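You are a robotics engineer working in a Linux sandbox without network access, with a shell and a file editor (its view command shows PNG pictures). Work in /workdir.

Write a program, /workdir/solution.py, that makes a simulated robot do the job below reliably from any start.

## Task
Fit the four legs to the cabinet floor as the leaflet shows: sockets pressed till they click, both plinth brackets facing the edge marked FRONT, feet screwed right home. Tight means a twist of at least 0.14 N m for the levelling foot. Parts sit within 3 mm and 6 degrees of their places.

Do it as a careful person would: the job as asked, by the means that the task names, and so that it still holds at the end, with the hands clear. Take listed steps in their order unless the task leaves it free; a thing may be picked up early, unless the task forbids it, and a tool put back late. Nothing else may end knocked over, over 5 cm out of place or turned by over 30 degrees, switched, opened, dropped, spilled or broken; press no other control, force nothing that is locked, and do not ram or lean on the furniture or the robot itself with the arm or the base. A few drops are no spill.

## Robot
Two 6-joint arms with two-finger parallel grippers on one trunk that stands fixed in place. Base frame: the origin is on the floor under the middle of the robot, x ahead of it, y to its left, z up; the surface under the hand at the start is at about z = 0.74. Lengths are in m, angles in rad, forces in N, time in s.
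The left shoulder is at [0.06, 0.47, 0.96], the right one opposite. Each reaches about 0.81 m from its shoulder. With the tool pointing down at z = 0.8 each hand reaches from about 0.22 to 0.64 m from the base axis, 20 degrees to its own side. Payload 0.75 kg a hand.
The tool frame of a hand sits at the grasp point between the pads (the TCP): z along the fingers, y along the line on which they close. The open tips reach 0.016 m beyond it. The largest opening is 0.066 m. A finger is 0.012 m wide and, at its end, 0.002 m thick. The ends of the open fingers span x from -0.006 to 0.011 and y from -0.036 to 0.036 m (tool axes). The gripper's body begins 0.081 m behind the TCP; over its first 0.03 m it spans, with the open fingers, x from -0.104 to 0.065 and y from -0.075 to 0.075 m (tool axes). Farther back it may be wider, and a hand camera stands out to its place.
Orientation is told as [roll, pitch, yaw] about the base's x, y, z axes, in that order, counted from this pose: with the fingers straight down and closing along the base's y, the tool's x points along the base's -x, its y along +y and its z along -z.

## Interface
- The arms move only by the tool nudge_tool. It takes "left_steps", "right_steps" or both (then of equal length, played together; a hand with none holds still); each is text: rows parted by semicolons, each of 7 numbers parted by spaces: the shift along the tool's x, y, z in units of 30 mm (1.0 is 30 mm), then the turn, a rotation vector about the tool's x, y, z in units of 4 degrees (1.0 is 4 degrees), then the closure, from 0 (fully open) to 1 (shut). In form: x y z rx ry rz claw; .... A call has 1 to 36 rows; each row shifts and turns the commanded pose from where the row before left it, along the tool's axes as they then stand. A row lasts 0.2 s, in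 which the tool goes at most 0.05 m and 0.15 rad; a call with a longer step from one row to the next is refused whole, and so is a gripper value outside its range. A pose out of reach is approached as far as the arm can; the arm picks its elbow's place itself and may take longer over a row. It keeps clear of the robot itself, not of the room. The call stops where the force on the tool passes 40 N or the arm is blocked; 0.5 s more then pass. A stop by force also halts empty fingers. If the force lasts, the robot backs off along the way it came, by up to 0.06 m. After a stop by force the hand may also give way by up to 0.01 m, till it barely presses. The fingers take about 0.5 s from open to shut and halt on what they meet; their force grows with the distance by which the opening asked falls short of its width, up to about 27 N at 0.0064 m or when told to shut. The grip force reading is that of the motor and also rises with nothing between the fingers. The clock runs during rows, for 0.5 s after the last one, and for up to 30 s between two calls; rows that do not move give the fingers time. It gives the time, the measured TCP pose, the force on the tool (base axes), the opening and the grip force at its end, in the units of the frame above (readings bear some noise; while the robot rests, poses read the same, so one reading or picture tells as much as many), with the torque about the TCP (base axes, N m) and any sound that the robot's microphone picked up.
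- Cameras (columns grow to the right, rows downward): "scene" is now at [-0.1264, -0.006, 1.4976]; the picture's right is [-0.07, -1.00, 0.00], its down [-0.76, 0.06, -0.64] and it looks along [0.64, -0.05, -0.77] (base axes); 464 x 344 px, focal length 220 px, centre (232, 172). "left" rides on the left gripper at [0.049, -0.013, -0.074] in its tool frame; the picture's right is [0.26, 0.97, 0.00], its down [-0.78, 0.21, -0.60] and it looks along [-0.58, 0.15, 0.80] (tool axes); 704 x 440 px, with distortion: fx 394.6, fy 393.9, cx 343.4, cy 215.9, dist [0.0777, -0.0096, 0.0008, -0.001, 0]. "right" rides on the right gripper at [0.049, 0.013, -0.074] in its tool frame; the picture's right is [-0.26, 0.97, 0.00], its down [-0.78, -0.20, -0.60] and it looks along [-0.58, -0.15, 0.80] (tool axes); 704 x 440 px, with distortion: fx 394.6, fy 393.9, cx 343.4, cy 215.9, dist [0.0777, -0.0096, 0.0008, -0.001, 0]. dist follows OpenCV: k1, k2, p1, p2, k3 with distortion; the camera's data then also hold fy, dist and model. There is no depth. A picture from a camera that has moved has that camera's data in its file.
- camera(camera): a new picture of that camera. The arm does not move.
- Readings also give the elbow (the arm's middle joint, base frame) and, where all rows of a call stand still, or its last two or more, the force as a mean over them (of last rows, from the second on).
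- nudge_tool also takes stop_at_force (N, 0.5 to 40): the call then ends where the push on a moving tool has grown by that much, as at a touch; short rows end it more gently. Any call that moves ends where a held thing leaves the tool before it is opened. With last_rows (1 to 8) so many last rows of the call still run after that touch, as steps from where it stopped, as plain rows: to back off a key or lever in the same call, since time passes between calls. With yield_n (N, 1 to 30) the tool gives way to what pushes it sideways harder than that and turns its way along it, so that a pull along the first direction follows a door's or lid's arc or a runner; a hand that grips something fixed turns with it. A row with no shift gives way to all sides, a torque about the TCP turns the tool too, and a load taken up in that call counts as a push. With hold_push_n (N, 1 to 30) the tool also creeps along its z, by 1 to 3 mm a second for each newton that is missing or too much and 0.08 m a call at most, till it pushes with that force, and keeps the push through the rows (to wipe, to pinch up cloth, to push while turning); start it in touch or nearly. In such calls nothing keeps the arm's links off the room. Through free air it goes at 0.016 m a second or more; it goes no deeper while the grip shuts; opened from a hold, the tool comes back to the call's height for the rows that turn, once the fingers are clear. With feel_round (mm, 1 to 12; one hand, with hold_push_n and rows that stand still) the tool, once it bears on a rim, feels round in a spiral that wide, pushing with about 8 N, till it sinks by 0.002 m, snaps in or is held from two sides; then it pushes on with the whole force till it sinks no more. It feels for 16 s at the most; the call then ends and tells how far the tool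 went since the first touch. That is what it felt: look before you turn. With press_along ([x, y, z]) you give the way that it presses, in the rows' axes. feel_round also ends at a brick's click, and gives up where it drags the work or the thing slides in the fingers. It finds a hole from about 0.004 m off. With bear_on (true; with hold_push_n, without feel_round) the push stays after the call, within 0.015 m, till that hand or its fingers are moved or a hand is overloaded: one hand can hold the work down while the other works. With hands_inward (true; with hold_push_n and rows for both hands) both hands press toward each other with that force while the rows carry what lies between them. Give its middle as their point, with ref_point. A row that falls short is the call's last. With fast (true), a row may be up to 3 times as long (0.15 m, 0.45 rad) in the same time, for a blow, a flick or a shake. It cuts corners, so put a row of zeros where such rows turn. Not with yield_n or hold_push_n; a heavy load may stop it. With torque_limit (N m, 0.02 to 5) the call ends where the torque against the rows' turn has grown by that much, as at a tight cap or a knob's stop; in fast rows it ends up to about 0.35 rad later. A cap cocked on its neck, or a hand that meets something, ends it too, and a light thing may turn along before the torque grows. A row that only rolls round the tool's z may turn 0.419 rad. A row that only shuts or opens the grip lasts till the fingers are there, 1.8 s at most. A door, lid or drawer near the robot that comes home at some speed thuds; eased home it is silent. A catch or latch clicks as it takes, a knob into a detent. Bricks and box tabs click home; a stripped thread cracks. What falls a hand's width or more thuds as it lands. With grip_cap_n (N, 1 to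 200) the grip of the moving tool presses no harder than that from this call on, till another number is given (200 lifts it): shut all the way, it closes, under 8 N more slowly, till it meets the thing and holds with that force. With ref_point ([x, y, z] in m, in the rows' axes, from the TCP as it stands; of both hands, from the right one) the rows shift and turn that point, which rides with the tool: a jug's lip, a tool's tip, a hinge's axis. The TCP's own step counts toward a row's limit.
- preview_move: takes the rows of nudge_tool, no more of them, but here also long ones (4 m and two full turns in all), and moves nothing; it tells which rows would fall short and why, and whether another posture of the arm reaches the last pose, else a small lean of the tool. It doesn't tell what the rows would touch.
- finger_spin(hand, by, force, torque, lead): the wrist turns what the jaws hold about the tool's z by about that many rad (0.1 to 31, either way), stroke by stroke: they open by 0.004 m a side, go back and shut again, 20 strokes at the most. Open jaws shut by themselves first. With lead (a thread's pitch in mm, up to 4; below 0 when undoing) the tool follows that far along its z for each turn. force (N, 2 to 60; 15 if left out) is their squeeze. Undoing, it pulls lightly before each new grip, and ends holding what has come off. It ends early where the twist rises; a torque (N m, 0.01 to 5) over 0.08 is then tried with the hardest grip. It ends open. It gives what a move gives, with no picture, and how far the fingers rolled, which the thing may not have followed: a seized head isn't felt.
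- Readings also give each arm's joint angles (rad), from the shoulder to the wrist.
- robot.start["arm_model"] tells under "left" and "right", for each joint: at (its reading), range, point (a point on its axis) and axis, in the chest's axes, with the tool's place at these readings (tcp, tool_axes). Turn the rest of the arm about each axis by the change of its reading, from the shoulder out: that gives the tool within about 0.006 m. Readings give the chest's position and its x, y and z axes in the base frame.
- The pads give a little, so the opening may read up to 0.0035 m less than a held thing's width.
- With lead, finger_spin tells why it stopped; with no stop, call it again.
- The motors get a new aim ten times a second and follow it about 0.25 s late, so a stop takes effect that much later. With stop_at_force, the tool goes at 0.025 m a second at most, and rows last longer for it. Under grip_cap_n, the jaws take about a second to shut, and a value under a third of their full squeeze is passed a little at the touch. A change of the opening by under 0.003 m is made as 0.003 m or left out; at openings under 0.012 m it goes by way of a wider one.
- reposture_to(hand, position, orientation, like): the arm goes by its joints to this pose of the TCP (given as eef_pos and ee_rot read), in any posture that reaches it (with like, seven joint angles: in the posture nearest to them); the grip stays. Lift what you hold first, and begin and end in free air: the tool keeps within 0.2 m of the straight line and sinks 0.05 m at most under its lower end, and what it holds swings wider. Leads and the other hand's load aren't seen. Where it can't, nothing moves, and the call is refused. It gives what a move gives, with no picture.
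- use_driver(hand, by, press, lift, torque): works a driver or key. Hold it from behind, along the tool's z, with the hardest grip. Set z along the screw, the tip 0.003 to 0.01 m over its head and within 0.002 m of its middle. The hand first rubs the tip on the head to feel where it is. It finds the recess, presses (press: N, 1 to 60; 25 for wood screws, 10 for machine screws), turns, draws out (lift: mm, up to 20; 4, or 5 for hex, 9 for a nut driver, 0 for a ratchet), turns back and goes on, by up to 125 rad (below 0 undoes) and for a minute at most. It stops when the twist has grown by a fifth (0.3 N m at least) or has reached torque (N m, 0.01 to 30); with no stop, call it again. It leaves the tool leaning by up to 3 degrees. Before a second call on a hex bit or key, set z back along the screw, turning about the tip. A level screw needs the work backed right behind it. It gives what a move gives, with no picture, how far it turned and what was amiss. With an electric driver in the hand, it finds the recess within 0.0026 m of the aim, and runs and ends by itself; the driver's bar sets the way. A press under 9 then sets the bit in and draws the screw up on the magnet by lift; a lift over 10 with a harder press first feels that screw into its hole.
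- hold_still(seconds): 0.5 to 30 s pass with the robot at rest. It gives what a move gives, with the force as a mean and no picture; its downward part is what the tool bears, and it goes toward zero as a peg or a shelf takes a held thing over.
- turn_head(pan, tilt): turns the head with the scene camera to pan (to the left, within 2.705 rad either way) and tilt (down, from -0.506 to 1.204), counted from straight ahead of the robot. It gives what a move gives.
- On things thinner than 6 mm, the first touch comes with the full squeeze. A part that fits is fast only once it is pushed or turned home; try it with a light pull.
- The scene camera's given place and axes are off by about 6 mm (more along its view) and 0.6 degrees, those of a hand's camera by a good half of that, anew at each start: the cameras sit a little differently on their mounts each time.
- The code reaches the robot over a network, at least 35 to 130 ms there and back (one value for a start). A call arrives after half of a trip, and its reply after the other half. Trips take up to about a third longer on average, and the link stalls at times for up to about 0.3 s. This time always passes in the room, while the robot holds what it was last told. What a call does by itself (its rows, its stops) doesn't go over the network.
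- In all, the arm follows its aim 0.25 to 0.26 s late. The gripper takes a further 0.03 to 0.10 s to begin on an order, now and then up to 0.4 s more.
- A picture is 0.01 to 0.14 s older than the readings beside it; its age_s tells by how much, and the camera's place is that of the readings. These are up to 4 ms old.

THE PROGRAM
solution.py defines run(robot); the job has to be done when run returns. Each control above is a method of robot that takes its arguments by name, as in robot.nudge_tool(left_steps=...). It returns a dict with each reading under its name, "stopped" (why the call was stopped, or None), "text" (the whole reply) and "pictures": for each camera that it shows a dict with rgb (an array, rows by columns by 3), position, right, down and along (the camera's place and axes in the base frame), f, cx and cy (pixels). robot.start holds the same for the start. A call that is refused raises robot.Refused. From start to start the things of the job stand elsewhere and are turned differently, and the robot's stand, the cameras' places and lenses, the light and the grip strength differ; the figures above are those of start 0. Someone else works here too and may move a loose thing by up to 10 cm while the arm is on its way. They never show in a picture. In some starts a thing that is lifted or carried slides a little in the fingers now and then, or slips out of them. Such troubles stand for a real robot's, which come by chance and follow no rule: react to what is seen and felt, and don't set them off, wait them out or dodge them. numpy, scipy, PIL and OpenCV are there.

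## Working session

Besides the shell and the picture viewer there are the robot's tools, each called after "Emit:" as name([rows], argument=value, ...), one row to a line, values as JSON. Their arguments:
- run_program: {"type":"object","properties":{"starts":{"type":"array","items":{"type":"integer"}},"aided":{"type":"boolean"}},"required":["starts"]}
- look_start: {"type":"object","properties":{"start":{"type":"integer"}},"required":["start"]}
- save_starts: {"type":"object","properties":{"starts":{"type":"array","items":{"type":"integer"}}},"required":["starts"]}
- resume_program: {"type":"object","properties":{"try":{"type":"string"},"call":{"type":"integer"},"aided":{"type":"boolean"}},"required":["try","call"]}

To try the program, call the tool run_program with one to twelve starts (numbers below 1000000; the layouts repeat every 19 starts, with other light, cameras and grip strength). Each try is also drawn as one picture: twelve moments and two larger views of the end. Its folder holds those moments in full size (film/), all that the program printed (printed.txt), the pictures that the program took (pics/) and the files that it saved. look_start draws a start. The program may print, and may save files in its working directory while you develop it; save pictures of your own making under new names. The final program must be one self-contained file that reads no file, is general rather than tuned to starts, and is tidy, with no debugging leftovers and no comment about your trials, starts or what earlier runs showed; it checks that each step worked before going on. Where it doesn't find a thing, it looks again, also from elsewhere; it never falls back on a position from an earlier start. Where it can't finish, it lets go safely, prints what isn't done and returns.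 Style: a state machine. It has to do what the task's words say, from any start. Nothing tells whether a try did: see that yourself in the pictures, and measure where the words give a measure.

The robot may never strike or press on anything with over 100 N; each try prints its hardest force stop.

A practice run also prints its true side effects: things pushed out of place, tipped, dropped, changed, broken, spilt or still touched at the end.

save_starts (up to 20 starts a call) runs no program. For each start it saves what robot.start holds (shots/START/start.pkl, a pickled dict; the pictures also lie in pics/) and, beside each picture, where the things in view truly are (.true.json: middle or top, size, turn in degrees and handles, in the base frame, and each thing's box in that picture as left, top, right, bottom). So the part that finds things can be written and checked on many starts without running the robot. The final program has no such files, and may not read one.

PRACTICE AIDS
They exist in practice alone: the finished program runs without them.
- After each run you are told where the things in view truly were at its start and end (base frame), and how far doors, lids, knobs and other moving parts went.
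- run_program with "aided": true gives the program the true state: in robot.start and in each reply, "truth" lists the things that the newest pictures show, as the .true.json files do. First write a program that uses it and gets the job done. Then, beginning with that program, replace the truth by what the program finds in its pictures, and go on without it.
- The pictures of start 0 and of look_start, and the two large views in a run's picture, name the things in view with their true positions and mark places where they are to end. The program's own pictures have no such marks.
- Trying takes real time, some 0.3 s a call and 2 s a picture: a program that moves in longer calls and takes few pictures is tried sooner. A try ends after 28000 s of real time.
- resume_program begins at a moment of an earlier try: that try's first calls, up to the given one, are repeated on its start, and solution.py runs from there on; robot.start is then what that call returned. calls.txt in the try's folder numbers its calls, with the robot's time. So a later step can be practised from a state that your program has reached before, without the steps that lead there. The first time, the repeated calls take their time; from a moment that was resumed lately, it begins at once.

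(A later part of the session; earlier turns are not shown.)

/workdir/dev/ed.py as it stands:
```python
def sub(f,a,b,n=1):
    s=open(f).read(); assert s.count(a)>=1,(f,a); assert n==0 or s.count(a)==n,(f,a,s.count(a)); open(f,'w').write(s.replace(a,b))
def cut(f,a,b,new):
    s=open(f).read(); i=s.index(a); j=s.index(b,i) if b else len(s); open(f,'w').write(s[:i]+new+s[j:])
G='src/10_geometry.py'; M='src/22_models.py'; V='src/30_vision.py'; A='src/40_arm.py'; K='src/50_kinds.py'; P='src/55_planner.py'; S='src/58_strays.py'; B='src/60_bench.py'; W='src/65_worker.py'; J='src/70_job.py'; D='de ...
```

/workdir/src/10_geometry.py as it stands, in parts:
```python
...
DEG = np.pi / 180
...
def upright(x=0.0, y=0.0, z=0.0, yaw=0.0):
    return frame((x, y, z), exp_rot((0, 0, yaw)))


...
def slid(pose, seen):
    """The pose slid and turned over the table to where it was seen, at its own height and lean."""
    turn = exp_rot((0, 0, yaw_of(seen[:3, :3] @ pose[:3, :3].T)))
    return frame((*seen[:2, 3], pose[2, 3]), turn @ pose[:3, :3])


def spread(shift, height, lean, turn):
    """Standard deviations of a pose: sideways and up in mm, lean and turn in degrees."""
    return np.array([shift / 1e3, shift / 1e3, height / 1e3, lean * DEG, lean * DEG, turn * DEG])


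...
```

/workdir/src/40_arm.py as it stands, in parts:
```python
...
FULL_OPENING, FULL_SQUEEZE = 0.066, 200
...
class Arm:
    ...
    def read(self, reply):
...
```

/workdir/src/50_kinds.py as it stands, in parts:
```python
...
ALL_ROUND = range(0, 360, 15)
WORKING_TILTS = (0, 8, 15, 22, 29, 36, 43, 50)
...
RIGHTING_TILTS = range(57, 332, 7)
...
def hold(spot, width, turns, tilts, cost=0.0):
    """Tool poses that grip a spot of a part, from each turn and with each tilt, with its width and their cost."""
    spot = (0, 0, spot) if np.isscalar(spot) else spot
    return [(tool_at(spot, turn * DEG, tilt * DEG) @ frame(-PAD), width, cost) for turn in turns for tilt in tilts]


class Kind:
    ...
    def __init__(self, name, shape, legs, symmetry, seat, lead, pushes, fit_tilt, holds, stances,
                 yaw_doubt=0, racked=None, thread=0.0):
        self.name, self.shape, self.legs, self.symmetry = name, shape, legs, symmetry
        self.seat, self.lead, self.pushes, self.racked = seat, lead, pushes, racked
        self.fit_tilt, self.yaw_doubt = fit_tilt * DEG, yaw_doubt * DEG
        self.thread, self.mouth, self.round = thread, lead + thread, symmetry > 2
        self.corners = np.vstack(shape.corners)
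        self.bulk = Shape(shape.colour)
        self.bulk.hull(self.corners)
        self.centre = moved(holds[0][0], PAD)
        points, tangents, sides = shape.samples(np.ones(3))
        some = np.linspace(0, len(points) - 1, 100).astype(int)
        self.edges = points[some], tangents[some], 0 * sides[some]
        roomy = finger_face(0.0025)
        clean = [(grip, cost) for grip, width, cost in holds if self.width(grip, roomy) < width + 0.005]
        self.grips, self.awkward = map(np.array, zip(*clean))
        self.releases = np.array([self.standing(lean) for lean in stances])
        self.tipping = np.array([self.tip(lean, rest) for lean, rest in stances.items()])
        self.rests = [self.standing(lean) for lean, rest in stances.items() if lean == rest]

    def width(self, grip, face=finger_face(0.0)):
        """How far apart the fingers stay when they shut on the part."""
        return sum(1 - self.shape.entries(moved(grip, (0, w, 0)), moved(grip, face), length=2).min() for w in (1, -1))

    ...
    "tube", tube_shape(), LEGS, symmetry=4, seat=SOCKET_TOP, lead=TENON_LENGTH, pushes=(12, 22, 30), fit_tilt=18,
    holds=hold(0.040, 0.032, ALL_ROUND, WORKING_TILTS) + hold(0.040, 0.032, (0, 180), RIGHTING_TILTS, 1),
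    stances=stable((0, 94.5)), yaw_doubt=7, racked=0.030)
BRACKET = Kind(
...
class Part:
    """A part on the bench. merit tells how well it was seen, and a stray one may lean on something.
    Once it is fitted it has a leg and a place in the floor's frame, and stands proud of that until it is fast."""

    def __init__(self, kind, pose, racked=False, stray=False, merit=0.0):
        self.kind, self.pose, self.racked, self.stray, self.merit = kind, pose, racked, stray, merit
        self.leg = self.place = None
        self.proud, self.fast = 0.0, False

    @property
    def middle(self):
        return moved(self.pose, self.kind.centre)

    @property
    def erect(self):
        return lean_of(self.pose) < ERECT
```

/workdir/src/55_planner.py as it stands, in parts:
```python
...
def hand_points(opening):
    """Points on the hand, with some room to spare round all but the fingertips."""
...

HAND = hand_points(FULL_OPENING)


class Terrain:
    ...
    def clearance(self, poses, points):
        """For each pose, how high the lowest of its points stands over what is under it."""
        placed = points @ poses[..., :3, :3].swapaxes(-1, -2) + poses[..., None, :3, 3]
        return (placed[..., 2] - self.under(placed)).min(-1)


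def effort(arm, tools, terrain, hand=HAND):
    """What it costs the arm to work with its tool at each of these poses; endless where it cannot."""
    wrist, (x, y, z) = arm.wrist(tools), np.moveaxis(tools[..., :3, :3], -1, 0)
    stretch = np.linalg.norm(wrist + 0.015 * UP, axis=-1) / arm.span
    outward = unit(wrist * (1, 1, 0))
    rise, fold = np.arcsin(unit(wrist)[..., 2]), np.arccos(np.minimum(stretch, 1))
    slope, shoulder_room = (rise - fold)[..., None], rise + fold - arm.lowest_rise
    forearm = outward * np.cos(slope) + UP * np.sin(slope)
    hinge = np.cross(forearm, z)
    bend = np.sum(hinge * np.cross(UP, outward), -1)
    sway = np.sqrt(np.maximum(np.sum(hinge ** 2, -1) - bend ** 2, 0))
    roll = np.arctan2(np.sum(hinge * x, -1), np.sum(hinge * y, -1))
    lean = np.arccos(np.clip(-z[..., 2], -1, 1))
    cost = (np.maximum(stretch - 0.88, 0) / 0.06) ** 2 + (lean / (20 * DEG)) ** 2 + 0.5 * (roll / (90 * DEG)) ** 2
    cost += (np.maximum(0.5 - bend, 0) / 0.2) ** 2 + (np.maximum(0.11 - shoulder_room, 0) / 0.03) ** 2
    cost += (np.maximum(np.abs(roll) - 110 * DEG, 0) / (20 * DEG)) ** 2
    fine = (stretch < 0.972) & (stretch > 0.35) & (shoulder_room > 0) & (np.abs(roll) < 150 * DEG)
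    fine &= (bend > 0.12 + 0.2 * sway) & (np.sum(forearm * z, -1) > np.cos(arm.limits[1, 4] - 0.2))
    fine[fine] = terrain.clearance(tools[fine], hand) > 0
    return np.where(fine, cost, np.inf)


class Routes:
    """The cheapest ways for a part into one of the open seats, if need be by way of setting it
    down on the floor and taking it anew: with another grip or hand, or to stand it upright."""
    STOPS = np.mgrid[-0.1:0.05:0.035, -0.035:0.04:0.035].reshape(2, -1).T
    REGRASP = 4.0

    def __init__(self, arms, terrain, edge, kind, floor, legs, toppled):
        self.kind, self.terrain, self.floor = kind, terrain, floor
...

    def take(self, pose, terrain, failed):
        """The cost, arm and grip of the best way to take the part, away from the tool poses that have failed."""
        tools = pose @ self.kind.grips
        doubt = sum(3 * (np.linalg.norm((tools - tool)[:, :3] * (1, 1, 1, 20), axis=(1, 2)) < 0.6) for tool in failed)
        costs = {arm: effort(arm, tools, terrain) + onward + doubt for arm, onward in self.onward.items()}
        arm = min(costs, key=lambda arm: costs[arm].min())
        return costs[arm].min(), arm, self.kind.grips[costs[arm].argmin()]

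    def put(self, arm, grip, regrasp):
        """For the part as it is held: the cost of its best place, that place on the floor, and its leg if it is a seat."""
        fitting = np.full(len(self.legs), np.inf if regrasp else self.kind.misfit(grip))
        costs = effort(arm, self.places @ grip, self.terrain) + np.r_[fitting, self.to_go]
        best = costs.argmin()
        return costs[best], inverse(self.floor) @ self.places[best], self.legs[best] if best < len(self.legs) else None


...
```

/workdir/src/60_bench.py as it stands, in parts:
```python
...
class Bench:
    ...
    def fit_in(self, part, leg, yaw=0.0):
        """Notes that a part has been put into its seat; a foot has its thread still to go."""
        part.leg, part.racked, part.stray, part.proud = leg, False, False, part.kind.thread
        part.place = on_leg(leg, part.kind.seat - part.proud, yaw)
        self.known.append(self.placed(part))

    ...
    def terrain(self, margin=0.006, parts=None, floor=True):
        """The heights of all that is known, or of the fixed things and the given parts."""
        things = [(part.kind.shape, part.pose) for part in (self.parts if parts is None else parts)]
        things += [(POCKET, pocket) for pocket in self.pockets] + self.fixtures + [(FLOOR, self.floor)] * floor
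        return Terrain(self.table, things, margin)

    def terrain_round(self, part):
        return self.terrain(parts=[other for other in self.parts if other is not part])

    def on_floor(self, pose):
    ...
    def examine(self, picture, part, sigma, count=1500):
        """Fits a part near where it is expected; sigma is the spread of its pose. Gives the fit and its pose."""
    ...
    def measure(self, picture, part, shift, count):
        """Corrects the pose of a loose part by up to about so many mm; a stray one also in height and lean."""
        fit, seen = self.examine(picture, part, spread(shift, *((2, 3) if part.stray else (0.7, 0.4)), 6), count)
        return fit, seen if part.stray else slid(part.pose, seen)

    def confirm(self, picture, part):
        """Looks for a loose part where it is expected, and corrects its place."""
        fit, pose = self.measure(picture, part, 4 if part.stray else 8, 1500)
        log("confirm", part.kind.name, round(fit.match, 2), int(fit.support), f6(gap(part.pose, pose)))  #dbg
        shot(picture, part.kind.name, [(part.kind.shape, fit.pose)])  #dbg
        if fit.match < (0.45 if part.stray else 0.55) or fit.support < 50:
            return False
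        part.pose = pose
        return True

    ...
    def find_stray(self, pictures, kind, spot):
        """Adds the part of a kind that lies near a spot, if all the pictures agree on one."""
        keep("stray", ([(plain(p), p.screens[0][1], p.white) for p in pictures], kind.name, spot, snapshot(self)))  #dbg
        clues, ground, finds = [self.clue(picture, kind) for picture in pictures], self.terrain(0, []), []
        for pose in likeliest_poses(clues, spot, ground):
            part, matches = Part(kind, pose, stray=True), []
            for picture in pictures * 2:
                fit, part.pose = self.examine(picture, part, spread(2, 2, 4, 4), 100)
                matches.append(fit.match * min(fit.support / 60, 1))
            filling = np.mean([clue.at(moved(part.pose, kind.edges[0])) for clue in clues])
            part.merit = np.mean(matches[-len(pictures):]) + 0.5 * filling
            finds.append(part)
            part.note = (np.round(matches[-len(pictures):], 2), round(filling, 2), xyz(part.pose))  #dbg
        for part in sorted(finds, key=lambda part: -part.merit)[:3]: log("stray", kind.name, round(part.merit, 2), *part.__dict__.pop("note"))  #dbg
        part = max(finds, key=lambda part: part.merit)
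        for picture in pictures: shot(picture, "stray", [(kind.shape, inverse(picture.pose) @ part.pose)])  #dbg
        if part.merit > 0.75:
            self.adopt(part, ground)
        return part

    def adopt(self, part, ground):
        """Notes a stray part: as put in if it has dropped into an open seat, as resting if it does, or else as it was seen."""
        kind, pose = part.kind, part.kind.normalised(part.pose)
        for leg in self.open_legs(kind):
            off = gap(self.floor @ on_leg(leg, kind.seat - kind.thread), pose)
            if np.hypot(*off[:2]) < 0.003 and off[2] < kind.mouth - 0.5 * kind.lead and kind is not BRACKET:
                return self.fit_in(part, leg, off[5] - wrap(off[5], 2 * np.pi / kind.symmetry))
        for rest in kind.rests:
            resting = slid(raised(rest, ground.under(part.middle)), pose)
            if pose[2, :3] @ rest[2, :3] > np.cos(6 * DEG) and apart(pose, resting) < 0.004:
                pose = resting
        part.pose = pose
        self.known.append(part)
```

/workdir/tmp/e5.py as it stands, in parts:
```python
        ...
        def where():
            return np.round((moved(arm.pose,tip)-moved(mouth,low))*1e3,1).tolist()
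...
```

```bash
cd /workdir && cat dev/debug.py && cat tmp/chaos.py && cat tmp/c1.py && cat tmp/rs.py && cat dev/lib.py && cat dev/strays.py
```

```text
# development-only helpers, prepended to dev builds
import time, pickle, os, traceback
np.set_printoptions(precision=4,suppress=True,linewidth=200)
_LOG=[None]; _N=[0]; _SHOTS=[True]
def f6(t): return np.round(np.asarray(t)*np.r_[[1e3]*3,[1/DEG]*3],1).tolist()
def xyz(p): return [round(p[0,3],4),round(p[1,3],4),round(p[2,3],4),round(yaw_of(p)/DEG,1),round(lean_of(p)/DEG,1)]
def log(*a):
    if _LOG[0] is not None:
        _LOG[0].write(' '.join(str(x) for x in a).replace('np.float64','')+'\n'); _LOG[0].flush()
def shot(pic,tag,items):
    if _LOG[0] is None or not _SHOTS[0]: return
    im=(255*(pic.rgb/255.)**0.6).astype(np.uint8)
    for shape,pose in items:
        o=Outline(pic,shape,pose)
        for p,s in zip(o.pixels,o.sides): cv2.circle(im,(int(p[0]*16),int(p[1]*16)),12,(255,0,0) if s else (0,255,255),-1,cv2.LINE_AA,4)
    k=0
    while os.path.exists('v%03d_%s%s.jpg'%(_N[0],tag,k or '')): k+=1
    cv2.imwrite('v%03d_%s%s.jpg'%(_N[0],tag,k or ''),im[::-1,::-1,::-1] if pic.size[0]>500 else im[...,::-1])
def keep(tag,obj):
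    if _LOG[0] is not None: pickle.dump(obj,open('k%03d_%s.pkl'%(_N[0],tag),'wb'))
def plain(pic): return dict(rgb=pic.rgb.astype(np.uint8),focal=pic.focal,centre=pic.centre,dist=pic.dist,pose=pic.pose)
class Tap:
    def __init__(s,robot):
        s.r=robot; s.start=robot.start; s.Refused=robot.Refused; s.truth=robot.start.get('truth'); s.t0=time.time()
        _LOG[0]=open('log.txt','w'); cv2.setNumThreads(1)
        with open('raw.pkl','wb') as f: pickle.dump(('start',{},{**{x:v for x,v in s.start.items() if x not in('pictures','truth')},'pictures':{h:{**p,'rgb':p['rgb'][:2,:2]} for h,p in (s.start.get('pictures') or {}).items()}}),f)
    def __getattr__(s,name):
        def call(**k):
            t=time.time(); r=getattr(s.r,name)(**k); _N[0]+=1
            if r.get('truth'): s.truth=r['truth']
            with open('raw.pkl','ab') as f: pickle.dump((name,k,{x:v for x,v in r.items() if x not in('pictures','truth')}),f)
            extra=[l for l in r['text'].split('\n') if not any(l.startswith(x) for x in ('left_','right_','time_s','chest','head pan','truth','stops so far')) and 'joints allow' not in l]
            a=' '.join('%s=%s'%(x,v if not x.endswith('steps') else len(v.split(';'))) for x,v in k.items())
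            h='left' if 'left_steps' in k or k.get('hand')=='left' else 'right'
            if name=='camera': log('#%d'%_N[0],'cam',a,[l for l in extra if l.startswith('heard')] or '')
            else: log('#%d'%_N[0],'t=%s/%d/%d'%(r.get('time_s'),time.time()-s.t0,time.process_time()),name[:6],a,*[r.get(h+x) for x in('_eef_pos','_wrist_force','_opening')],' '.join(extra)[:300])
            return r
        return call

import io
def _named(): return {**{k.name:k for k in KINDS},'FLOOR':FLOOR,'LEAFLET':LEAFLET,'POCKET':POCKET,**{'c'+c.__name__:c for c in (Job,Arm,Bench,Survey,Part,Picture)}}
def snapshot(job):
    arms=job.arms if isinstance(job,Job) else job.survey.arms; robots=[a.robot for a in arms]
    for a in arms: a.robot=None
    try: return _snapshot(job)
    finally:
        for a,r in zip(arms,robots): a.robot=r
def _snapshot(job):
    names={id(v):k for k,v in _named().items()}; cls=(Job,Arm,Bench,Survey,Part,Picture); seen={}
    def enc(o):
        if id(o) in names and not isinstance(o,(int,float,str)): return ('@',names[id(o)])
        if isinstance(o,cls):
            if id(o) in seen: return ('&',seen[id(o)])
            seen[id(o)]=n=len(seen); return ('#',n,'c'+type(o).__name__,{k:enc(v) for k,v in o.__dict__.items() if k not in('rgb','channels','screens','first')})
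        if isinstance(o,list): return ('[',[enc(v) for v in o])
        if isinstance(o,tuple): return ('(',[enc(v) for v in o])
        return ('=',o)
    return enc(job)
def restore(data):
    names=_named(); seen={}
    def dec(e):
        if e[0]=='@': return names[e[1]]
        if e[0]=='&': return seen[e[1]]
        if e[0]=='#':
            o=seen[e[1]]=object.__new__(names[e[2]])
            for k,v in e[3].items(): setattr(o,k,dec(v))
            return o
        if e[0]=='[': return [dec(v) for v in e[1]]
        if e[0]=='(': return tuple(dec(v) for v in e[1])
        return e[1]
    return dec(data)
def revive_job(robot,run,call):
    state,data=pickle.load(open('/workdir/runs/%s/k%03d_job.pkl'%(run,call),'rb')); job=restore(data); job.robot=robot; _N[0]=call
    for arm,w in zip(job.arms,globals().get('WHITE',(None,None))):
        arm.robot=robot
        if w is not None: arm.lens.white=np.array(w,float)
    return job,getattr(job,state)
def advance(job,state,until):
    for a in job.arms: a.load=STILL
    while state and state.__name__!=until:
        log('== STATE',state.__name__)
        try: state=state()
        except Dropped: state=job.recover
    return state

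def checkpoint(job,state):
    log("== STATE", state.__name__, job.part and job.part.kind.name, job.arm and job.arm.side, job.leg)
    if getattr(job.robot, "truth", None): log("truth", [(t["name"][-6:], *t["centre"], t["yaw"] + 90, t["tilt"]) for t in job.robot.truth if job.part and job.part.kind.name in t["name"]])
    robot, job.robot = job.robot, None
    for arm in job.arms: arm.robot = None
    if state.__name__ in ("choose", "recover"): keep("job", (state.__name__, snapshot(job)))
    job.robot = robot
    for arm in job.arms: arm.robot = robot
_CHAOS=[None]
def chaos(job,arm,path):
    return _CHAOS[0](job,arm,path) if _CHAOS[0] and job.holding else path
# practice only: lets parts fall on the way, to exercise the recovery
def install_drops(seed, plan, tilt=0.0, rows=(5, 10)):
    rnd = np.random.default_rng(seed); count = {}
    def hook(job, arm, path):
        name = job.part.kind.name
        if len(path) < 4: return path
        count[name] = count.get(name, 0) + 1
        if (name, count[name]) not in plan: return path
        arm.anchor()
        pose, out, poses = arm.true_chain(arm.goal)[0], [], []
        stop = int(rnd.integers(*rows))
        for target in path:
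            way = gap(pose, target)
            n = int(max(np.linalg.norm(way[:3]) / 0.04, np.linalg.norm(way[3:]) / 0.13)) + 1
            poses += [blend(pose, target, (k + 1) / n) for k in range(n)]
            pose = target
        stop = min(stop, len(poses))
        while stop > 2 and poses[stop - 1][0, 3] < job.bench.edge + 0.05: stop -= 1
        if tilt:
            a = rnd.uniform(0, 2 * np.pi); p = poses[stop - 1]
            arm.follow(*poses[:stop])
            arm.follow(frame(p[:3, 3] + 0.012 * UP, exp_rot(tilt * DEG * np.array([np.cos(a), np.sin(a), 0])) @ p[:3, :3]))
            arm.claw = 0.0; arm.send([STILL] * 3)
        else:
            out = [r for p in poses[:stop] for r in arm.rows_to(p)]
            text = arm.steps(out)[arm.side + "_steps"].split("; ")
            text = text[:-2] + [t.rsplit(" ", 1)[0] + " 0.0" for t in text[-2:]]
            arm.read(arm.robot.nudge_tool(**{arm.side + "_steps": "; ".join(text)}))
        log("CHAOS dropped", name, stop, xyz(arm.pose))
        arm.claw = 1.0; arm.send([STILL] * 2)
        job.check_hold()
        return path
    _CHAOS[0] = hook

def run(robot):
    robot = Tap(robot)
    seed = int(abs(robot.start["left_eef_pos"][0] * 1e4 + robot.start["right_eef_pos"][1] * 1e7))
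    r = np.random.default_rng(seed)
    plan = {("socket", int(r.integers(1, 4))), ("socket", int(r.integers(5, 8))), ("tube", int(r.integers(1, 4))), ("tube", int(r.integers(5, 8))),
            ("bracket", int(r.integers(1, 4))), ("foot", int(r.integers(1, 4))), ("foot", int(r.integers(5, 8)))}
    log("plan", sorted(plan))
    install_drops(seed, plan)
    Job(robot).run()
exec(open('/workdir/dev/lib.py').read())
def load(run,kind,nth):
    n=0;out=[]
    for f in sorted(glob.glob('runs/%s/k*_job.pkl'%run)):
        st,d=pickle.load(open(f,'rb'))
        if st!='choose': continue
        job=restore(d); k=next((k for k in KINDS if job.bench.open_legs(k)),None)
        if k is kind and len(kind.legs)-len(job.bench.open_legs(kind))==nth and job.ready_legs(kind): return job
rnd=np.random.default_rng(1)
def samples(job,kind,n):
    b=job.bench; T=b.terrain(0); G=b.terrain(0,[]); out=[]
    ys=(-0.33,0.1) if kind.racked else (-0.1,0.36)
    while len(out)<n:
        x,y=rnd.uniform(b.edge+0.03,0.70),rnd.uniform(*ys); rest=kind.rests[rnd.integers(len(kind.rests))]
        pose=upright(x,y,float(G.under(np.array([x,y]))),rnd.uniform(0,7))@rest
        pts=np.vstack([kind.corners,kind.edges[0]])
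        c=moved(pose,kind.corners); low=c[c[:,2]<c[:,2].min()+0.002]
        if T.clearance(pose,pts)>-0.001 and np.all(np.abs(low[:,2]-G.under(low))<0.004): out.append((pose,int(np.argmax([np.allclose(rest,r) for r in kind.rests]))))
    return out
if __name__=='__main__':
  for kind,nth in ((TUBE,2),(FOOT,1),(FOOT,3),(SOCKET,2),(BRACKET,0)):
    res=[]
    for run in ('038_start27','038_start53'):
        job=load(run,kind,nth); b=job.bench; t=time.time()
        R=Routes(job.arms,b.terrain(),b.edge,kind,b.floor,job.ready_legs(kind),True); t=time.time()-t
        T6,T2=b.terrain(0.006),b.terrain(0.003); widths=np.array([kind.width(g) for g in kind.grips]).round(3)
        def ok(pose,T,rolls,snug):
            poses=np.array([pose@upright(yaw=a*DEG) for a in (ALL_ROUND if rolls and kind.round and lean_of(pose)>ERECT else [0])])
            for w in np.unique(widths):
                sel=widths==w; hand=hand_points(min(w+0.012,0.066)) if snug else HAND
                for arm in job.arms:
                    if (effort(arm,poses[:,None]@kind.grips[sel],T,hand)+R.onward[arm][sel]).min()<np.inf: return True
            return False
        empty=Terrain(b.table,[],0)
        for pose,i in samples(job,kind,60): res.append((i,ok(pose,T6,0,0),ok(pose,T6,1,0),ok(pose,T6,1,1),ok(pose,T2,1,1),ok(pose,empty,1,1)))
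    res=np.array(res)
    print(kind.name,nth,len(kind.grips),'%.0fs'%t,*['\n   rest %d: %s'%(i,res[res[:,0]==i,1:].mean(0).round(2)) for i in range(len(kind.rests))],flush=True)
def run(robot):
    robot=Tap(robot); job,state=revive_job(robot,RUN,CALL)
    for a in job.arms: a.lowest_rise=0.1532
    job.trouble=[] if not isinstance(job.trouble,list) else job.trouble
    job.first=state; job.run()
import glob, os, sys, pickle, json, time
import numpy as np, cv2
from scipy.spatial import ConvexHull
from scipy.spatial.transform import Rotation
from scipy.optimize import least_squares
np.set_printoptions(precision=4,suppress=True,linewidth=170)
for _f in sorted(glob.glob('/workdir/src/[0-9]*.py')):
    exec(compile(open(_f).read(),_f,'exec'),globals())
    if _f.endswith('10_geometry.py'): exec(open('/workdir/dev/debug.py').read(),globals())
def save(n,rgb): cv2.imwrite('/workdir/tmp/'+n,np.ascontiguousarray(rgb[...,::-1]))
def readpose(r,h): return frame(r[h+'_eef_pos'],Rotation.from_euler('xyz',r[h+'_ee_rot']).as_matrix()@TOOL_DOWN)
def draw(pic,items,scale=1,gamma=0.6,flip=True):
    im=(255*(pic.rgb/255.)**gamma).astype(np.uint8)
    im=cv2.resize(im,None,fx=scale,fy=scale,interpolation=cv2.INTER_CUBIC)
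    for shape,pose,*col in items:
        o=Outline(pic,shape,pose)
        for p,s in zip(o.pixels,o.sides):
            q=(p+0.5)*scale-0.5
            cv2.circle(im,(int(q[0]*16),int(q[1]*16)),int(12*max(1,scale/2)),col[0] if col else ((255,0,0) if s else (0,255,255)),-1,cv2.LINE_AA,4)
    return np.ascontiguousarray(im[::-1,::-1]) if flip else im
def sheet(ims,cols,name='m.png',labels=None):
    H=max(i.shape[0] for i in ims);W=max(i.shape[1] for i in ims)
    ims=[np.ascontiguousarray(np.pad(i,((0,H-i.shape[0]),(0,W-i.shape[1]),(0,0)))) for i in ims]
    if labels:
        for i,l in zip(ims,labels): cv2.putText(i,str(l),(4,14),0,0.5,(255,255,0),1)
    while len(ims)%cols: ims.append(ims[0]*0)
    save(name,np.vstack([np.hstack(ims[i:i+cols]) for i in range(0,len(ims),cols)]))
def start(i): return pickle.load(open(f'/workdir/shots/{i}/start.pkl','rb'))
def truth(i):
    th={}
    for c in ['scene','left','right']:
        for t in json.load(open(f'/workdir/shots/{i}/pics/000_{c}.true.json'))['things']:
            th[(t['name'],tuple(t['centre']))]=t
    return list(th.values())
def calibrate(build,params,free,views,sigma,iters=4,reach=3,pri=0.003):
    """views: list of [picture, pose]; fits the free params of build(params) with a pose per view."""
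    params=dict(params); p0=dict(params)
    for it in range(iters):
        shape=build(**params); alt=[build(**{**params,k:params[k]+1e-5}) for k in free]
        H=np.eye(len(free))/pri**2; g=np.array([p0[k]-params[k] for k in free])/pri**2; rs=[]
        for v in views:
            pic=v[0]; f=refine(pic,shape,v[1],doubt_of(sigma),reaches=(5,3,2) if it==0 else (3,2)); v[1]=pose=f.pose
            o=Outline(pic,shape,pose)
            if len(o.points)<8: continue
            off,w=find_edges(pic,shape.colour,o,reach)
            px,J=pose_slopes(pic,pose,o.points,o.normals)
            eye=inverse(pose)[:3,3]
            A=np.stack([np.sum((pic.pixels(moved(pose,a.samples(eye)[0][o.index]))-px)*o.normals,1)/1e-5 for a in alt],1)
            w=w/(1+(off/(0.5*reach))**2)**2
            Hjj=J.T@(J*w[:,None])+np.diag(sigma**-2.); Hja=J.T@(A*w[:,None])
            H+=A.T@(A*w[:,None])-Hja.T@np.linalg.solve(Hjj,Hja); g+=A.T@(w*off)-Hja.T@np.linalg.solve(Hjj,J.T@(w*off))
            rs.append(np.sqrt((w*off**2).sum()/w.sum()))
        d=np.linalg.solve(H,g)
        for k,x in zip(free,d): params[k]+=x
    sd=np.sqrt(np.diag(np.linalg.inv(H)))
    print('rms %.2f'%np.mean(rs),' '.join('%s=%.2f(%.2f)'%(k,params[k]*1e3,s*1e3) for k,s in zip(free,sd)))
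    return params
def load_pic(path):
    d=json.load(open(path[:-4]+'.json')); d['rgb']=cv2.imread(path)[...,::-1]; return d

def revive(d):
    p=Picture(dict(rgb=d['rgb'],f=d['focal'][0],fy=d['focal'][1],cx=d['centre'][0],cy=d['centre'][1],dist=d['dist'],position=d['pose'][:3,3],right=d['pose'][:3,0],down=d['pose'][:3,1],along=d['pose'][:3,2]))
    return p
def pic_of(run,n):
    """The picture of the Tap's call n."""
    cams=[int(l.split()[0][1:]) for l in open(run+'/log.txt') if l.startswith('#') and ' cam ' in l]
    files=sorted((f for f in glob.glob(run+'/pics/*.png') if not os.path.basename(f).startswith('000_')),key=lambda f:int(os.path.basename(f).split('_')[0]))
    return Picture(load_pic(files[len(files)-len(cams)+cams.index(n)]))
"""strays.py run : what the stray searches found, against the truth"""
import sys,glob,re,numpy as np
for d in sorted(glob.glob('/workdir/runs/%03d_start*'%int(sys.argv[1]))):
    if len(sys.argv)>2 and not d.endswith('start'+sys.argv[2]): continue
    print('--',d[-8:]); n=0; L=[l.rstrip().replace('np.float64','').replace('(','').replace(')','') for l in open(d+'/log.txt')]; k=0
    for i,l in enumerate(L):
        if l.startswith('#'): n=int(l.split()[0][1:]); k=0
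        if l.startswith('stray'):
            k+=1
            if k==1:
                tr=next((x for x in L[i:] if x.startswith('truth')),'truth []'); p=np.array(eval(l[l.rindex('['):]))
                v=[x for x in eval(tr[6:]) if not isinstance(x,str)]; v=np.array(v).reshape(-1,5)
                t=v[np.linalg.norm(v[:,:3]-p[:3],axis=1).argmin()].tolist() if len(v) else None
                print(n,l[6:].replace(', ',' '),'| next',L[i+1].split()[2] if L[i+1].startswith('stray') else '','| true',t)
        elif re.match('SETBACK|CHAOS',l) and 'slipped' not in l or l.startswith('chosen') and float(l.split()[3])>12: print('  ',n,l[:110].replace(', ',' '))
```

```bash
cd /workdir && cat runs/03[4-9]_start*/log.txt runs/040_start*/log.txt | grep '^confirm' | awk '{k=$2; m=$3; b=int(m*10); h[k" "b]++} END {for (x in h) print x, h[x]}' | sort | awk '{printf "%s:%s=%s  ", $1,$2,$3} END {print ""}'; grep -h '^confirm' runs/03[4-9]_start*/log.txt runs/040_start*/log.txt | awk '$3<0.7' | head -40; grep -h '^tenon' runs/0[34]*_start*/log.txt | head -30
```

```text
bracket:6=8  bracket:7=41  bracket:8=21  bracket:9=1  foot:0=78  foot:5=5  foot:6=27  foot:7=100  foot:8=141  foot:9=8  socket:0=5  socket:1=3  socket:2=2  socket:3=7  socket:4=1  socket:7=25  socket:8=110  socket:9=72  tube:5=1  tube:6=4  tube:7=32  tube:8=93  tube:9=100  
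confirm socket 0.0 9 [2.1, 17.6, -0.0, -0.0, -0.0, -2.6]
confirm foot 0.0 0 [-0.0, -0.0, 0.0, -0.0, -0.0, 0.0]
confirm foot 0.0 0 [0.0, -0.0, -0.0, -0.0, -0.0, -0.0]
confirm foot 0.0 0 [0.0, -0.0, 0.0, -0.0, 0.0, -0.0]
confirm foot 0.0 0 [-0.0, -0.0, -0.0, 0.0, -0.0, -0.0]
confirm foot 0.0 0 [0.0, -0.0, -0.0, -0.0, -0.0, 0.0]
confirm foot 0.0 0 [0.0, -0.0, -0.0, -0.0, 0.0, 0.0]
confirm foot 0.0 0 [-0.0, -0.0, -0.0, 0.0, 0.0, 0.0]
confirm foot 0.67 90 [0.0, 1.7, 2.3, -0.2, 0.1, -0.0]
confirm foot 0.0 0 [0.0, -0.0, -0.0, 0.0, 0.0, -0.0]
confirm foot 0.64 54 [2.4, -2.0, 1.0, -0.3, -0.1, 0.0]
confirm foot 0.0 0 [-0.0, -0.0, -0.0, 0.0, -0.0, 0.0]
confirm foot 0.0 0 [-0.0, -0.0, -0.0, -0.0, -0.0, 0.0]
confirm foot 0.0 0 [-0.0, -0.0, -0.0, -0.0, -0.0, 0.0]
confirm foot 0.0 0 [-0.0, -0.0, -0.0, 0.0, -0.0, -0.0]
confirm foot 0.0 0 [-0.0, -0.0, -0.0, -0.0, 0.0, -0.0]
confirm foot 0.62 33 [4.8, 1.9, -0.1, 0.1, 0.0, -0.0]
confirm foot 0.0 0 [0.0, -0.0, -0.0, -0.0, -0.0, -0.0]
confirm foot 0.0 0 [0.0, -0.0, -0.0, 0.0, 0.0, 0.0]
confirm foot 0.0 0 [0.0, -0.0, -0.0, 0.0, 0.0, 0.0]
confirm foot 0.0 0 [0.0, -0.0, -0.0, 0.0, 0.0, 0.0]
confirm foot 0.0 0 [0.0, -0.0, -0.0, -0.0, 0.0, -0.0]
confirm foot 0.0 0 [0.0, -0.0, -0.0, -0.0, 0.0, 0.0]
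confirm bracket 0.68 100 [0.8, 1.2, -0.2, 0.0, 0.6, 0.4]
confirm foot 0.69 85 [1.5, 1.3, 2.3, -0.2, 0.2, 0.0]
confirm foot 0.63 78 [0.4, 0.0, 2.5, -0.2, -0.2, -0.0]
confirm foot 0.61 39 [4.1, 0.9, 0.2, -0.0, -0.0, 0.0]
confirm foot 0.0 0 [0.0, 0.0, -0.0, -0.0, 0.0, -0.0]
confirm foot 0.0 0 [0.0, 0.0, 0.0, -0.0, 0.0, 0.0]
confirm foot 0.0 0 [0.0, 0.0, -0.0, -0.0, 0.0, -0.0]
confirm foot 0.0 0 [0.0, 0.0, 0.0, 0.0, -0.0, 0.0]
confirm foot 0.0 0 [-0.0, 0.0, -0.0, 0.0, 0.0, 0.0]
confirm foot 0.67 93 [0.8, 0.9, 2.4, -0.0, 0.1, -0.0]
confirm foot 0.64 33 [4.6, 1.4, -0.0, 0.0, 0.0, 0.0]
confirm foot 0.0 0 [0.0, 0.0, -0.0, -0.0, -0.0, 0.0]
confirm foot 0.0 0 [0.0, 0.0, -0.0, -0.0, -0.0, -0.0]
confirm foot 0.67 86 [0.3, -0.4, 2.4, -0.1, 0.1, -0.0]
confirm socket 0.05 20 [2.3, 20.6, 0.3, -0.1, -0.2, -0.6]
confirm socket 0.05 23 [-6.2, -16.1, 0.1, 0.0, 0.0, 9.0]
confirm foot 0.59 24 [3.6, 0.2, -0.1, 0.1, 0.0, -0.0]
tenon 0.97 70 [-0.1, 0.3, -0.3, 0.0, 0.0, -0.3]
tenon 1.0 65 [-0.2, 0.0, -0.1, 0.0, 0.0, -8.5]
tenon 0.97 75 [0.1, 0.4, -0.3, 0.0, -0.0, 0.1]
tenon 0.98 67 [-0.2, 0.2, -0.3, -0.0, 0.0, -6.1]
tenon 0.98 74 [0.1, 0.2, -0.2, 0.0, -0.0, 0.3]
tenon 0.98 53 [0.3, 0.2, -0.2, 0.0, -0.0, 0.1]
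tenon 0.97 59 [0.4, 0.6, -0.4, 0.0, -0.0, 0.3]
tenon 0.94 69 [0.1, 0.7, -0.7, 0.0, 0.0, -0.2]
tenon 0.84 61 [-0.1, 0.2, -0.2, 0.0, 0.0, 8.7]
tenon 0.96 69 [-0.3, 0.7, -0.7, 0.0, 0.0, -0.2]
tenon 0.9 67 [-0.3, 0.8, -0.8, 0.0, 0.0, -2.8]
tenon 0.92 60 [-0.4, 0.5, -0.6, 0.0, 0.0, 27.1]
tenon 0.78 58 [-0.3, 0.4, -0.4, 0.0, -0.0, -20.4]
tenon 0.97 64 [-0.3, 0.3, -0.3, 0.0, 0.0, 0.1]
tenon 0.97 62 [-0.4, 0.4, -0.4, 0.0, 0.0, 0.2]
tenon 0.7 47 [0.2, -0.4, 0.2, -0.0, -0.0, -12.5]
tenon 0.96 62 [-0.3, 0.3, 0.1, 0.0, 0.0, -0.7]
tenon 0.96 58 [-0.4, 0.5, -0.4, 0.0, 0.0, 0.0]
tenon 0.91 67 [0.2, 0.8, -0.6, 0.0, 0.0, -0.1]
```

```bash
cd /workdir && grep -c '^confirm foot 0.0 ' runs/03[4-9]_start*/log.txt runs/040_start*/log.txt | grep -v ':0'; for f in runs/03[78]_start*/log.txt runs/040_start*/log.txt; do grep -H '^confirm' $f | awk '($3<0.62 || $4<55) && $3>0' | cut -c1-110; done | head -40
```

```text
runs/034_start1/log.txt:7
runs/034_start12/log.txt:6
runs/034_start7/log.txt:6
runs/037_start25/log.txt:5
runs/037_start26/log.txt:2
runs/037_start28/log.txt:6
runs/037_start29/log.txt:7
runs/037_start30/log.txt:2
runs/037_start31/log.txt:6
runs/037_start32/log.txt:7
runs/037_start33/log.txt:6
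runs/037_start34/log.txt:5
runs/037_start35/log.txt:7
runs/037_start36/log.txt:6
runs/037_start25/log.txt:confirm foot 0.61 39 [4.1, 0.9, 0.2, -0.0, -0.0, 0.0]
runs/037_start25/log.txt:confirm foot 0.8 36 [2.7, -0.2, 0.2, -0.1, 0.0, -0.0]
runs/037_start25/log.txt:confirm foot 0.74 30 [2.6, -0.4, 0.0, -0.1, 0.0, 0.0]
runs/037_start25/log.txt:confirm foot 0.8 36 [2.6, -0.4, 0.1, -0.1, 0.0, 0.0]
runs/037_start26/log.txt:confirm foot 0.64 33 [4.6, 1.4, -0.0, 0.0, 0.0, 0.0]
runs/037_start27/log.txt:confirm socket 0.05 20 [2.3, 20.6, 0.3, -0.1, -0.2, -0.6]
runs/037_start28/log.txt:confirm socket 0.05 23 [-6.2, -16.1, 0.1, 0.0, 0.0, 9.0]
runs/037_start28/log.txt:confirm foot 0.59 24 [3.6, 0.2, -0.1, 0.1, 0.0, -0.0]
runs/037_start28/log.txt:confirm foot 0.86 44 [2.0, -0.7, 0.1, 0.0, 0.0, 0.0]
runs/037_start28/log.txt:confirm foot 0.75 49 [2.1, -0.7, 0.5, -0.2, 0.0, 0.0]
runs/037_start28/log.txt:confirm foot 0.81 36 [2.8, -0.6, 0.2, -0.0, -0.0, -0.0]
runs/037_start29/log.txt:confirm foot 0.75 50 [1.4, 0.4, 0.7, -0.3, -0.0, 0.0]
runs/037_start29/log.txt:confirm foot 0.82 40 [2.6, -3.1, 0.7, 0.1, -0.2, -0.0]
runs/037_start30/log.txt:confirm foot 0.65 31 [4.8, 0.6, -0.0, 0.1, 0.0, -0.0]
runs/037_start31/log.txt:confirm foot 0.92 35 [2.3, -1.8, 0.2, -0.1, 0.1, 0.0]
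runs/037_start31/log.txt:confirm foot 0.66 36 [3.6, 0.1, 0.1, 0.1, -0.0, -0.0]
runs/037_start31/log.txt:confirm foot 0.77 52 [2.5, -1.9, 0.5, -0.3, 0.0, 0.0]
runs/037_start31/log.txt:confirm foot 0.6 52 [1.3, 1.2, 1.0, -0.3, -0.3, 0.0]
runs/037_start31/log.txt:confirm foot 0.57 89 [0.8, -1.4, 0.9, 0.5, 0.2, -0.0]
runs/037_start32/log.txt:confirm socket 0.03 15 [-21.7, -14.5, 0.1, -0.0, -0.0, 2.6]
runs/037_start32/log.txt:confirm tube 0.57 113 [1.1, 0.6, -1.7, 0.2, -0.0, -0.0]
runs/037_start32/log.txt:confirm foot 0.83 46 [1.3, 1.8, 0.4, 0.1, -0.0, 0.0]
runs/037_start33/log.txt:confirm foot 0.6 30 [3.4, 0.8, -0.0, 0.0, 0.0, 0.0]
runs/037_start33/log.txt:confirm foot 0.83 39 [2.3, 0.0, 0.8, 0.0, -0.0, 0.0]
runs/037_start34/log.txt:confirm socket 0.35 152 [-0.4, -1.4, -1.2, -0.4, -0.1, 0.3]
runs/037_start34/log.txt:confirm foot 0.69 50 [0.9, -1.5, 0.3, -0.2, 0.0, 0.0]
runs/037_start34/log.txt:confirm foot 0.74 52 [2.2, 0.5, 0.8, -0.2, 0.1, -0.0]
runs/037_start34/log.txt:confirm foot 0.6 8 [0.5, -1.1, 0.0, 0.0, 0.0, 0.0]
runs/037_start34/log.txt:confirm foot 0.56 14 [1.9, -1.6, 0.1, -0.1, 0.0, 0.0]
runs/037_start35/log.txt:confirm socket 0.16 32 [19.1, -17.5, 0.1, -0.2, -0.1, 0.3]
runs/037_start35/log.txt:confirm foot 0.72 53 [0.2, -2.2, 0.6, -0.2, -0.1, -0.0]
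runs/037_start35/log.txt:confirm foot 0.74 50 [2.6, -1.0, 0.7, -0.2, -0.1, 0.0]
runs/037_start35/log.txt:confirm foot 0.75 47 [2.4, 0.3, 0.4, -0.2, 0.1, -0.0]
runs/037_start36/log.txt:confirm foot 0.85 42 [0.8, -0.7, 0.1, -0.1, 0.1, 0.0]
runs/037_start36/log.txt:confirm foot 0.63 28 [3.5, 0.2, -0.1, 0.0, 0.0, -0.0]
runs/037_start36/log.txt:confirm foot 0.74 51 [2.3, -0.5, 0.9, -0.4, -0.0, 0.0]
runs/037_start36/log.txt:confirm foot 0.74 36 [2.8, 1.1, 0.8, 0.1, -0.1, 0.0]
runs/040_start41/log.txt:confirm socket 0.32 24 [0.4, -3.2, 0.5, -0.2, -2.7, -22.3]
runs/040_start41/log.txt:confirm foot 0.55 91 [-0.9, 5.2, 1.3, 1.3, -0.7, -0.2]
runs/040_start41/log.txt:confirm foot 0.59 106 [-0.9, 6.0, -3.4, 5.3, -0.1, 0.0]
```

```bash
cd /workdir && cat > tmp/e1.py <<'EOF'
exec(open('dev/ed.py').read())
# kinds
sub(K,'''        clean = [(grip, cost) for grip, width, cost in holds if self.width(grip, roomy) < width + 0.005]
        self.grips, self.awkward = map(np.array, zip(*clean))
''','''        clean = [(grip, width, cost) for grip, width, cost in holds if self.width(grip, roomy) < width + 0.005]
        self.grips, self.widths, self.awkward = map(np.array, zip(*clean))
''')
sub(K,'''    holds=hold(0.040, 0.032, ALL_ROUND, WORKING_TILTS) + hold(0.040, 0.032, (0, 180), RIGHTING_TILTS, 1),
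''','''    holds=(hold(0.040, 0.032, ALL_ROUND, WORKING_TILTS)
           + hold(0.040, 0.032, (0, 180), RIGHTING_TILTS, 1)
           + hold(0.026, 0.032, (0, 180), RIGHTING_TILTS, 1.5)
           + hold(0.053, 0.032, (0, 180), RIGHTING_TILTS, 1.5)),
''')
sub(K,'''    """A part on the bench. merit tells how well it was seen, and a stray one may lean on something.
    Once it is fitted it has a leg and a place in the floor's frame, and stands proud of that until it is fast."""

    def __init__(self, kind, pose, racked=False, stray=False, merit=0.0):
        self.kind, self.pose, self.racked, self.stray, self.merit = kind, pose, racked, stray, merit
''','''    """A part on the bench. merit tells how well it was seen; a leaning one is in none of its kind's rests.
    Once it is fitted it has a leg and a place in the floor's frame, and stands proud of that until it is fast."""

    def __init__(self, kind, pose, racked=False, leaning=False, merit=0.0):
        self.kind, self.pose, self.racked, self.leaning, self.merit = kind, pose, racked, leaning, merit
''')
# planner
sub(P,'''HAND = hand_points(FULL_OPENING)
''','''def snug(width):
    """The least opening with which the fingers safely come down round something of that width."""
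    return min(width + 0.013, FULL_OPENING)


HAND = hand_points(FULL_OPENING)
''')
sub(P,'''def effort(arm, tools, terrain, hand=HAND):
    """What it costs the arm to work with its tool at each of these poses; endless where it cannot."""
''','''def strain(arm, tools):
    """What it costs the arm to bring its tool to each of these poses; endless where it cannot."""
''')
sub(P,'''    fine[fine] = terrain.clearance(tools[fine], hand) > 0
    return np.where(fine, cost, np.inf)
''','''    return np.where(fine, cost, np.inf)


def effort(arm, tools, terrain):
    """The same, and endless also where the open hand has no room."""
    costs = strain(arm, tools)
    fine = costs < np.inf
    costs[fine] += np.where(terrain.clearance(tools[fine], HAND) > 0, 0, np.inf)
    return costs
''')
cut(P,'    def take(self, pose, terrain, failed):','    def put(self','''    def take(self, bench, part, failed):
        """The cost, arm and grip of the best way to take a part, away from the tool poses that have failed.
        A round part that has toppled can be gripped from any side."""
        rolls = np.array([upright(yaw=roll * DEG) for roll in (ALL_ROUND if self.kind.round and not part.erect else [0])])
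        grips = rolls[:, None] @ self.kind.grips
        tools = part.pose @ grips
        extra = bench.crowding(part, tools, self.kind.widths)
        for tool in failed:
            extra += 3 * (np.linalg.norm((tools - tool)[..., :3, :] * (1, 1, 1, 20), axis=(-2, -1)) < 0.6)
        costs = {arm: strain(arm, tools) + onward + extra for arm, onward in self.onward.items()}
        arm = min(costs, key=lambda arm: costs[arm].min())
        return costs[arm].min(), arm, grips.reshape(-1, 4, 4)[costs[arm].argmin()]

''')
# bench
sub(B,"part.leg, part.racked, part.stray, part.proud =","part.leg, part.racked, part.leaning, part.proud =")
sub(B,'''    def terrain_round(self, part):
        return self.terrain(parts=[other for other in self.parts if other is not part])
''','''    def terrain_round(self, part, margin=0.006):
        return self.terrain(margin, [other for other in self.parts if other is not part])

    def crowding(self, part, tools, widths):
        """What it costs to take a part with the tool at these poses, where the part has these widths:
        nothing if the wide open hand has room to spare, more if only a snug one has, or barely."""
        roomy, tight = self.terrain_round(part), self.terrain_round(part, 0.003)
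        hands = np.array([hand_points(snug(width)) for width in widths])
        clear = [terrain.clearance(tools, hand) > 0 for terrain, hand in ((roomy, HAND), (roomy, hands), (tight, hands))]
        return np.select(clear, (0, 3, 8), np.inf)
''')
sub(B,'''up to about so many mm; a stray one also in height and lean."""
        fit, seen = self.examine(picture, part, spread(shift, *((2, 3) if part.stray else (0.7, 0.4)), 6), count)
        return fit, seen if part.stray else slid(part.pose, seen)
''','''up to about so many mm; a leaning one also in height and lean."""
        fit, seen = self.examine(picture, part, spread(shift, *((2, 3) if part.leaning else (0.7, 0.4)), 6), count)
        return fit, seen if part.leaning else slid(part.pose, seen)
''')
sub(B,"4 if part.stray else 8","4 if part.leaning else 8")
sub(B,"fit.match < (0.45 if part.stray else 0.55) or","fit.match < 0.5 or")
sub(B,"Part(kind, pose, stray=True)","Part(kind, pose, leaning=True)")
sub(B,'''                pose = resting
''','''                pose, part.leaning = resting, False
''')
sub(B,'''        if part.merit > 0.75:
            self.adopt(part, ground)
        return part
''','''        if part.merit > 0.75:
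            self.adopt(part, ground)
        return part  #dbg
''')
EOF
python3 tmp/e1.py; grep -n 'stray' src/6*.py src/7*.py | cut -c1-170
```

```text
src/60_bench.py:235:    def find_stray(self, pictures, kind, spot):
src/60_bench.py:237:        keep("stray", ([(plain(p), p.screens[0][1], p.white) for p in pictures], kind.name, spot, snapshot(self)))  #dbg
src/60_bench.py:248:        for part in sorted(finds, key=lambda part: -part.merit)[:3]: log("stray", kind.name, round(part.merit, 2), *part.__dict__.pop("note"))  #dbg
src/60_bench.py:250:        for picture in pictures: shot(picture, "stray", [(kind.shape, inverse(picture.pose) @ part.pose)])  #dbg
src/60_bench.py:256:        """Notes a stray part: as put in if it has dropped into an open seat, as resting if it does, or else as it was seen."""
src/70_job.py:91:                        bench.find_stray([self.look_at(spot, yaw) for yaw in (-45, 0, 45)], kind, spot)
src/70_job.py:118:        in_the_way = [part for part in parts if part.stray or bench.on_floor(part.pose)]
src/70_job.py:194:        self.bench.known.append(Part(part.kind, pose, racked, stray=lean_of(place) > 5 * DEG, merit=1.0))
```

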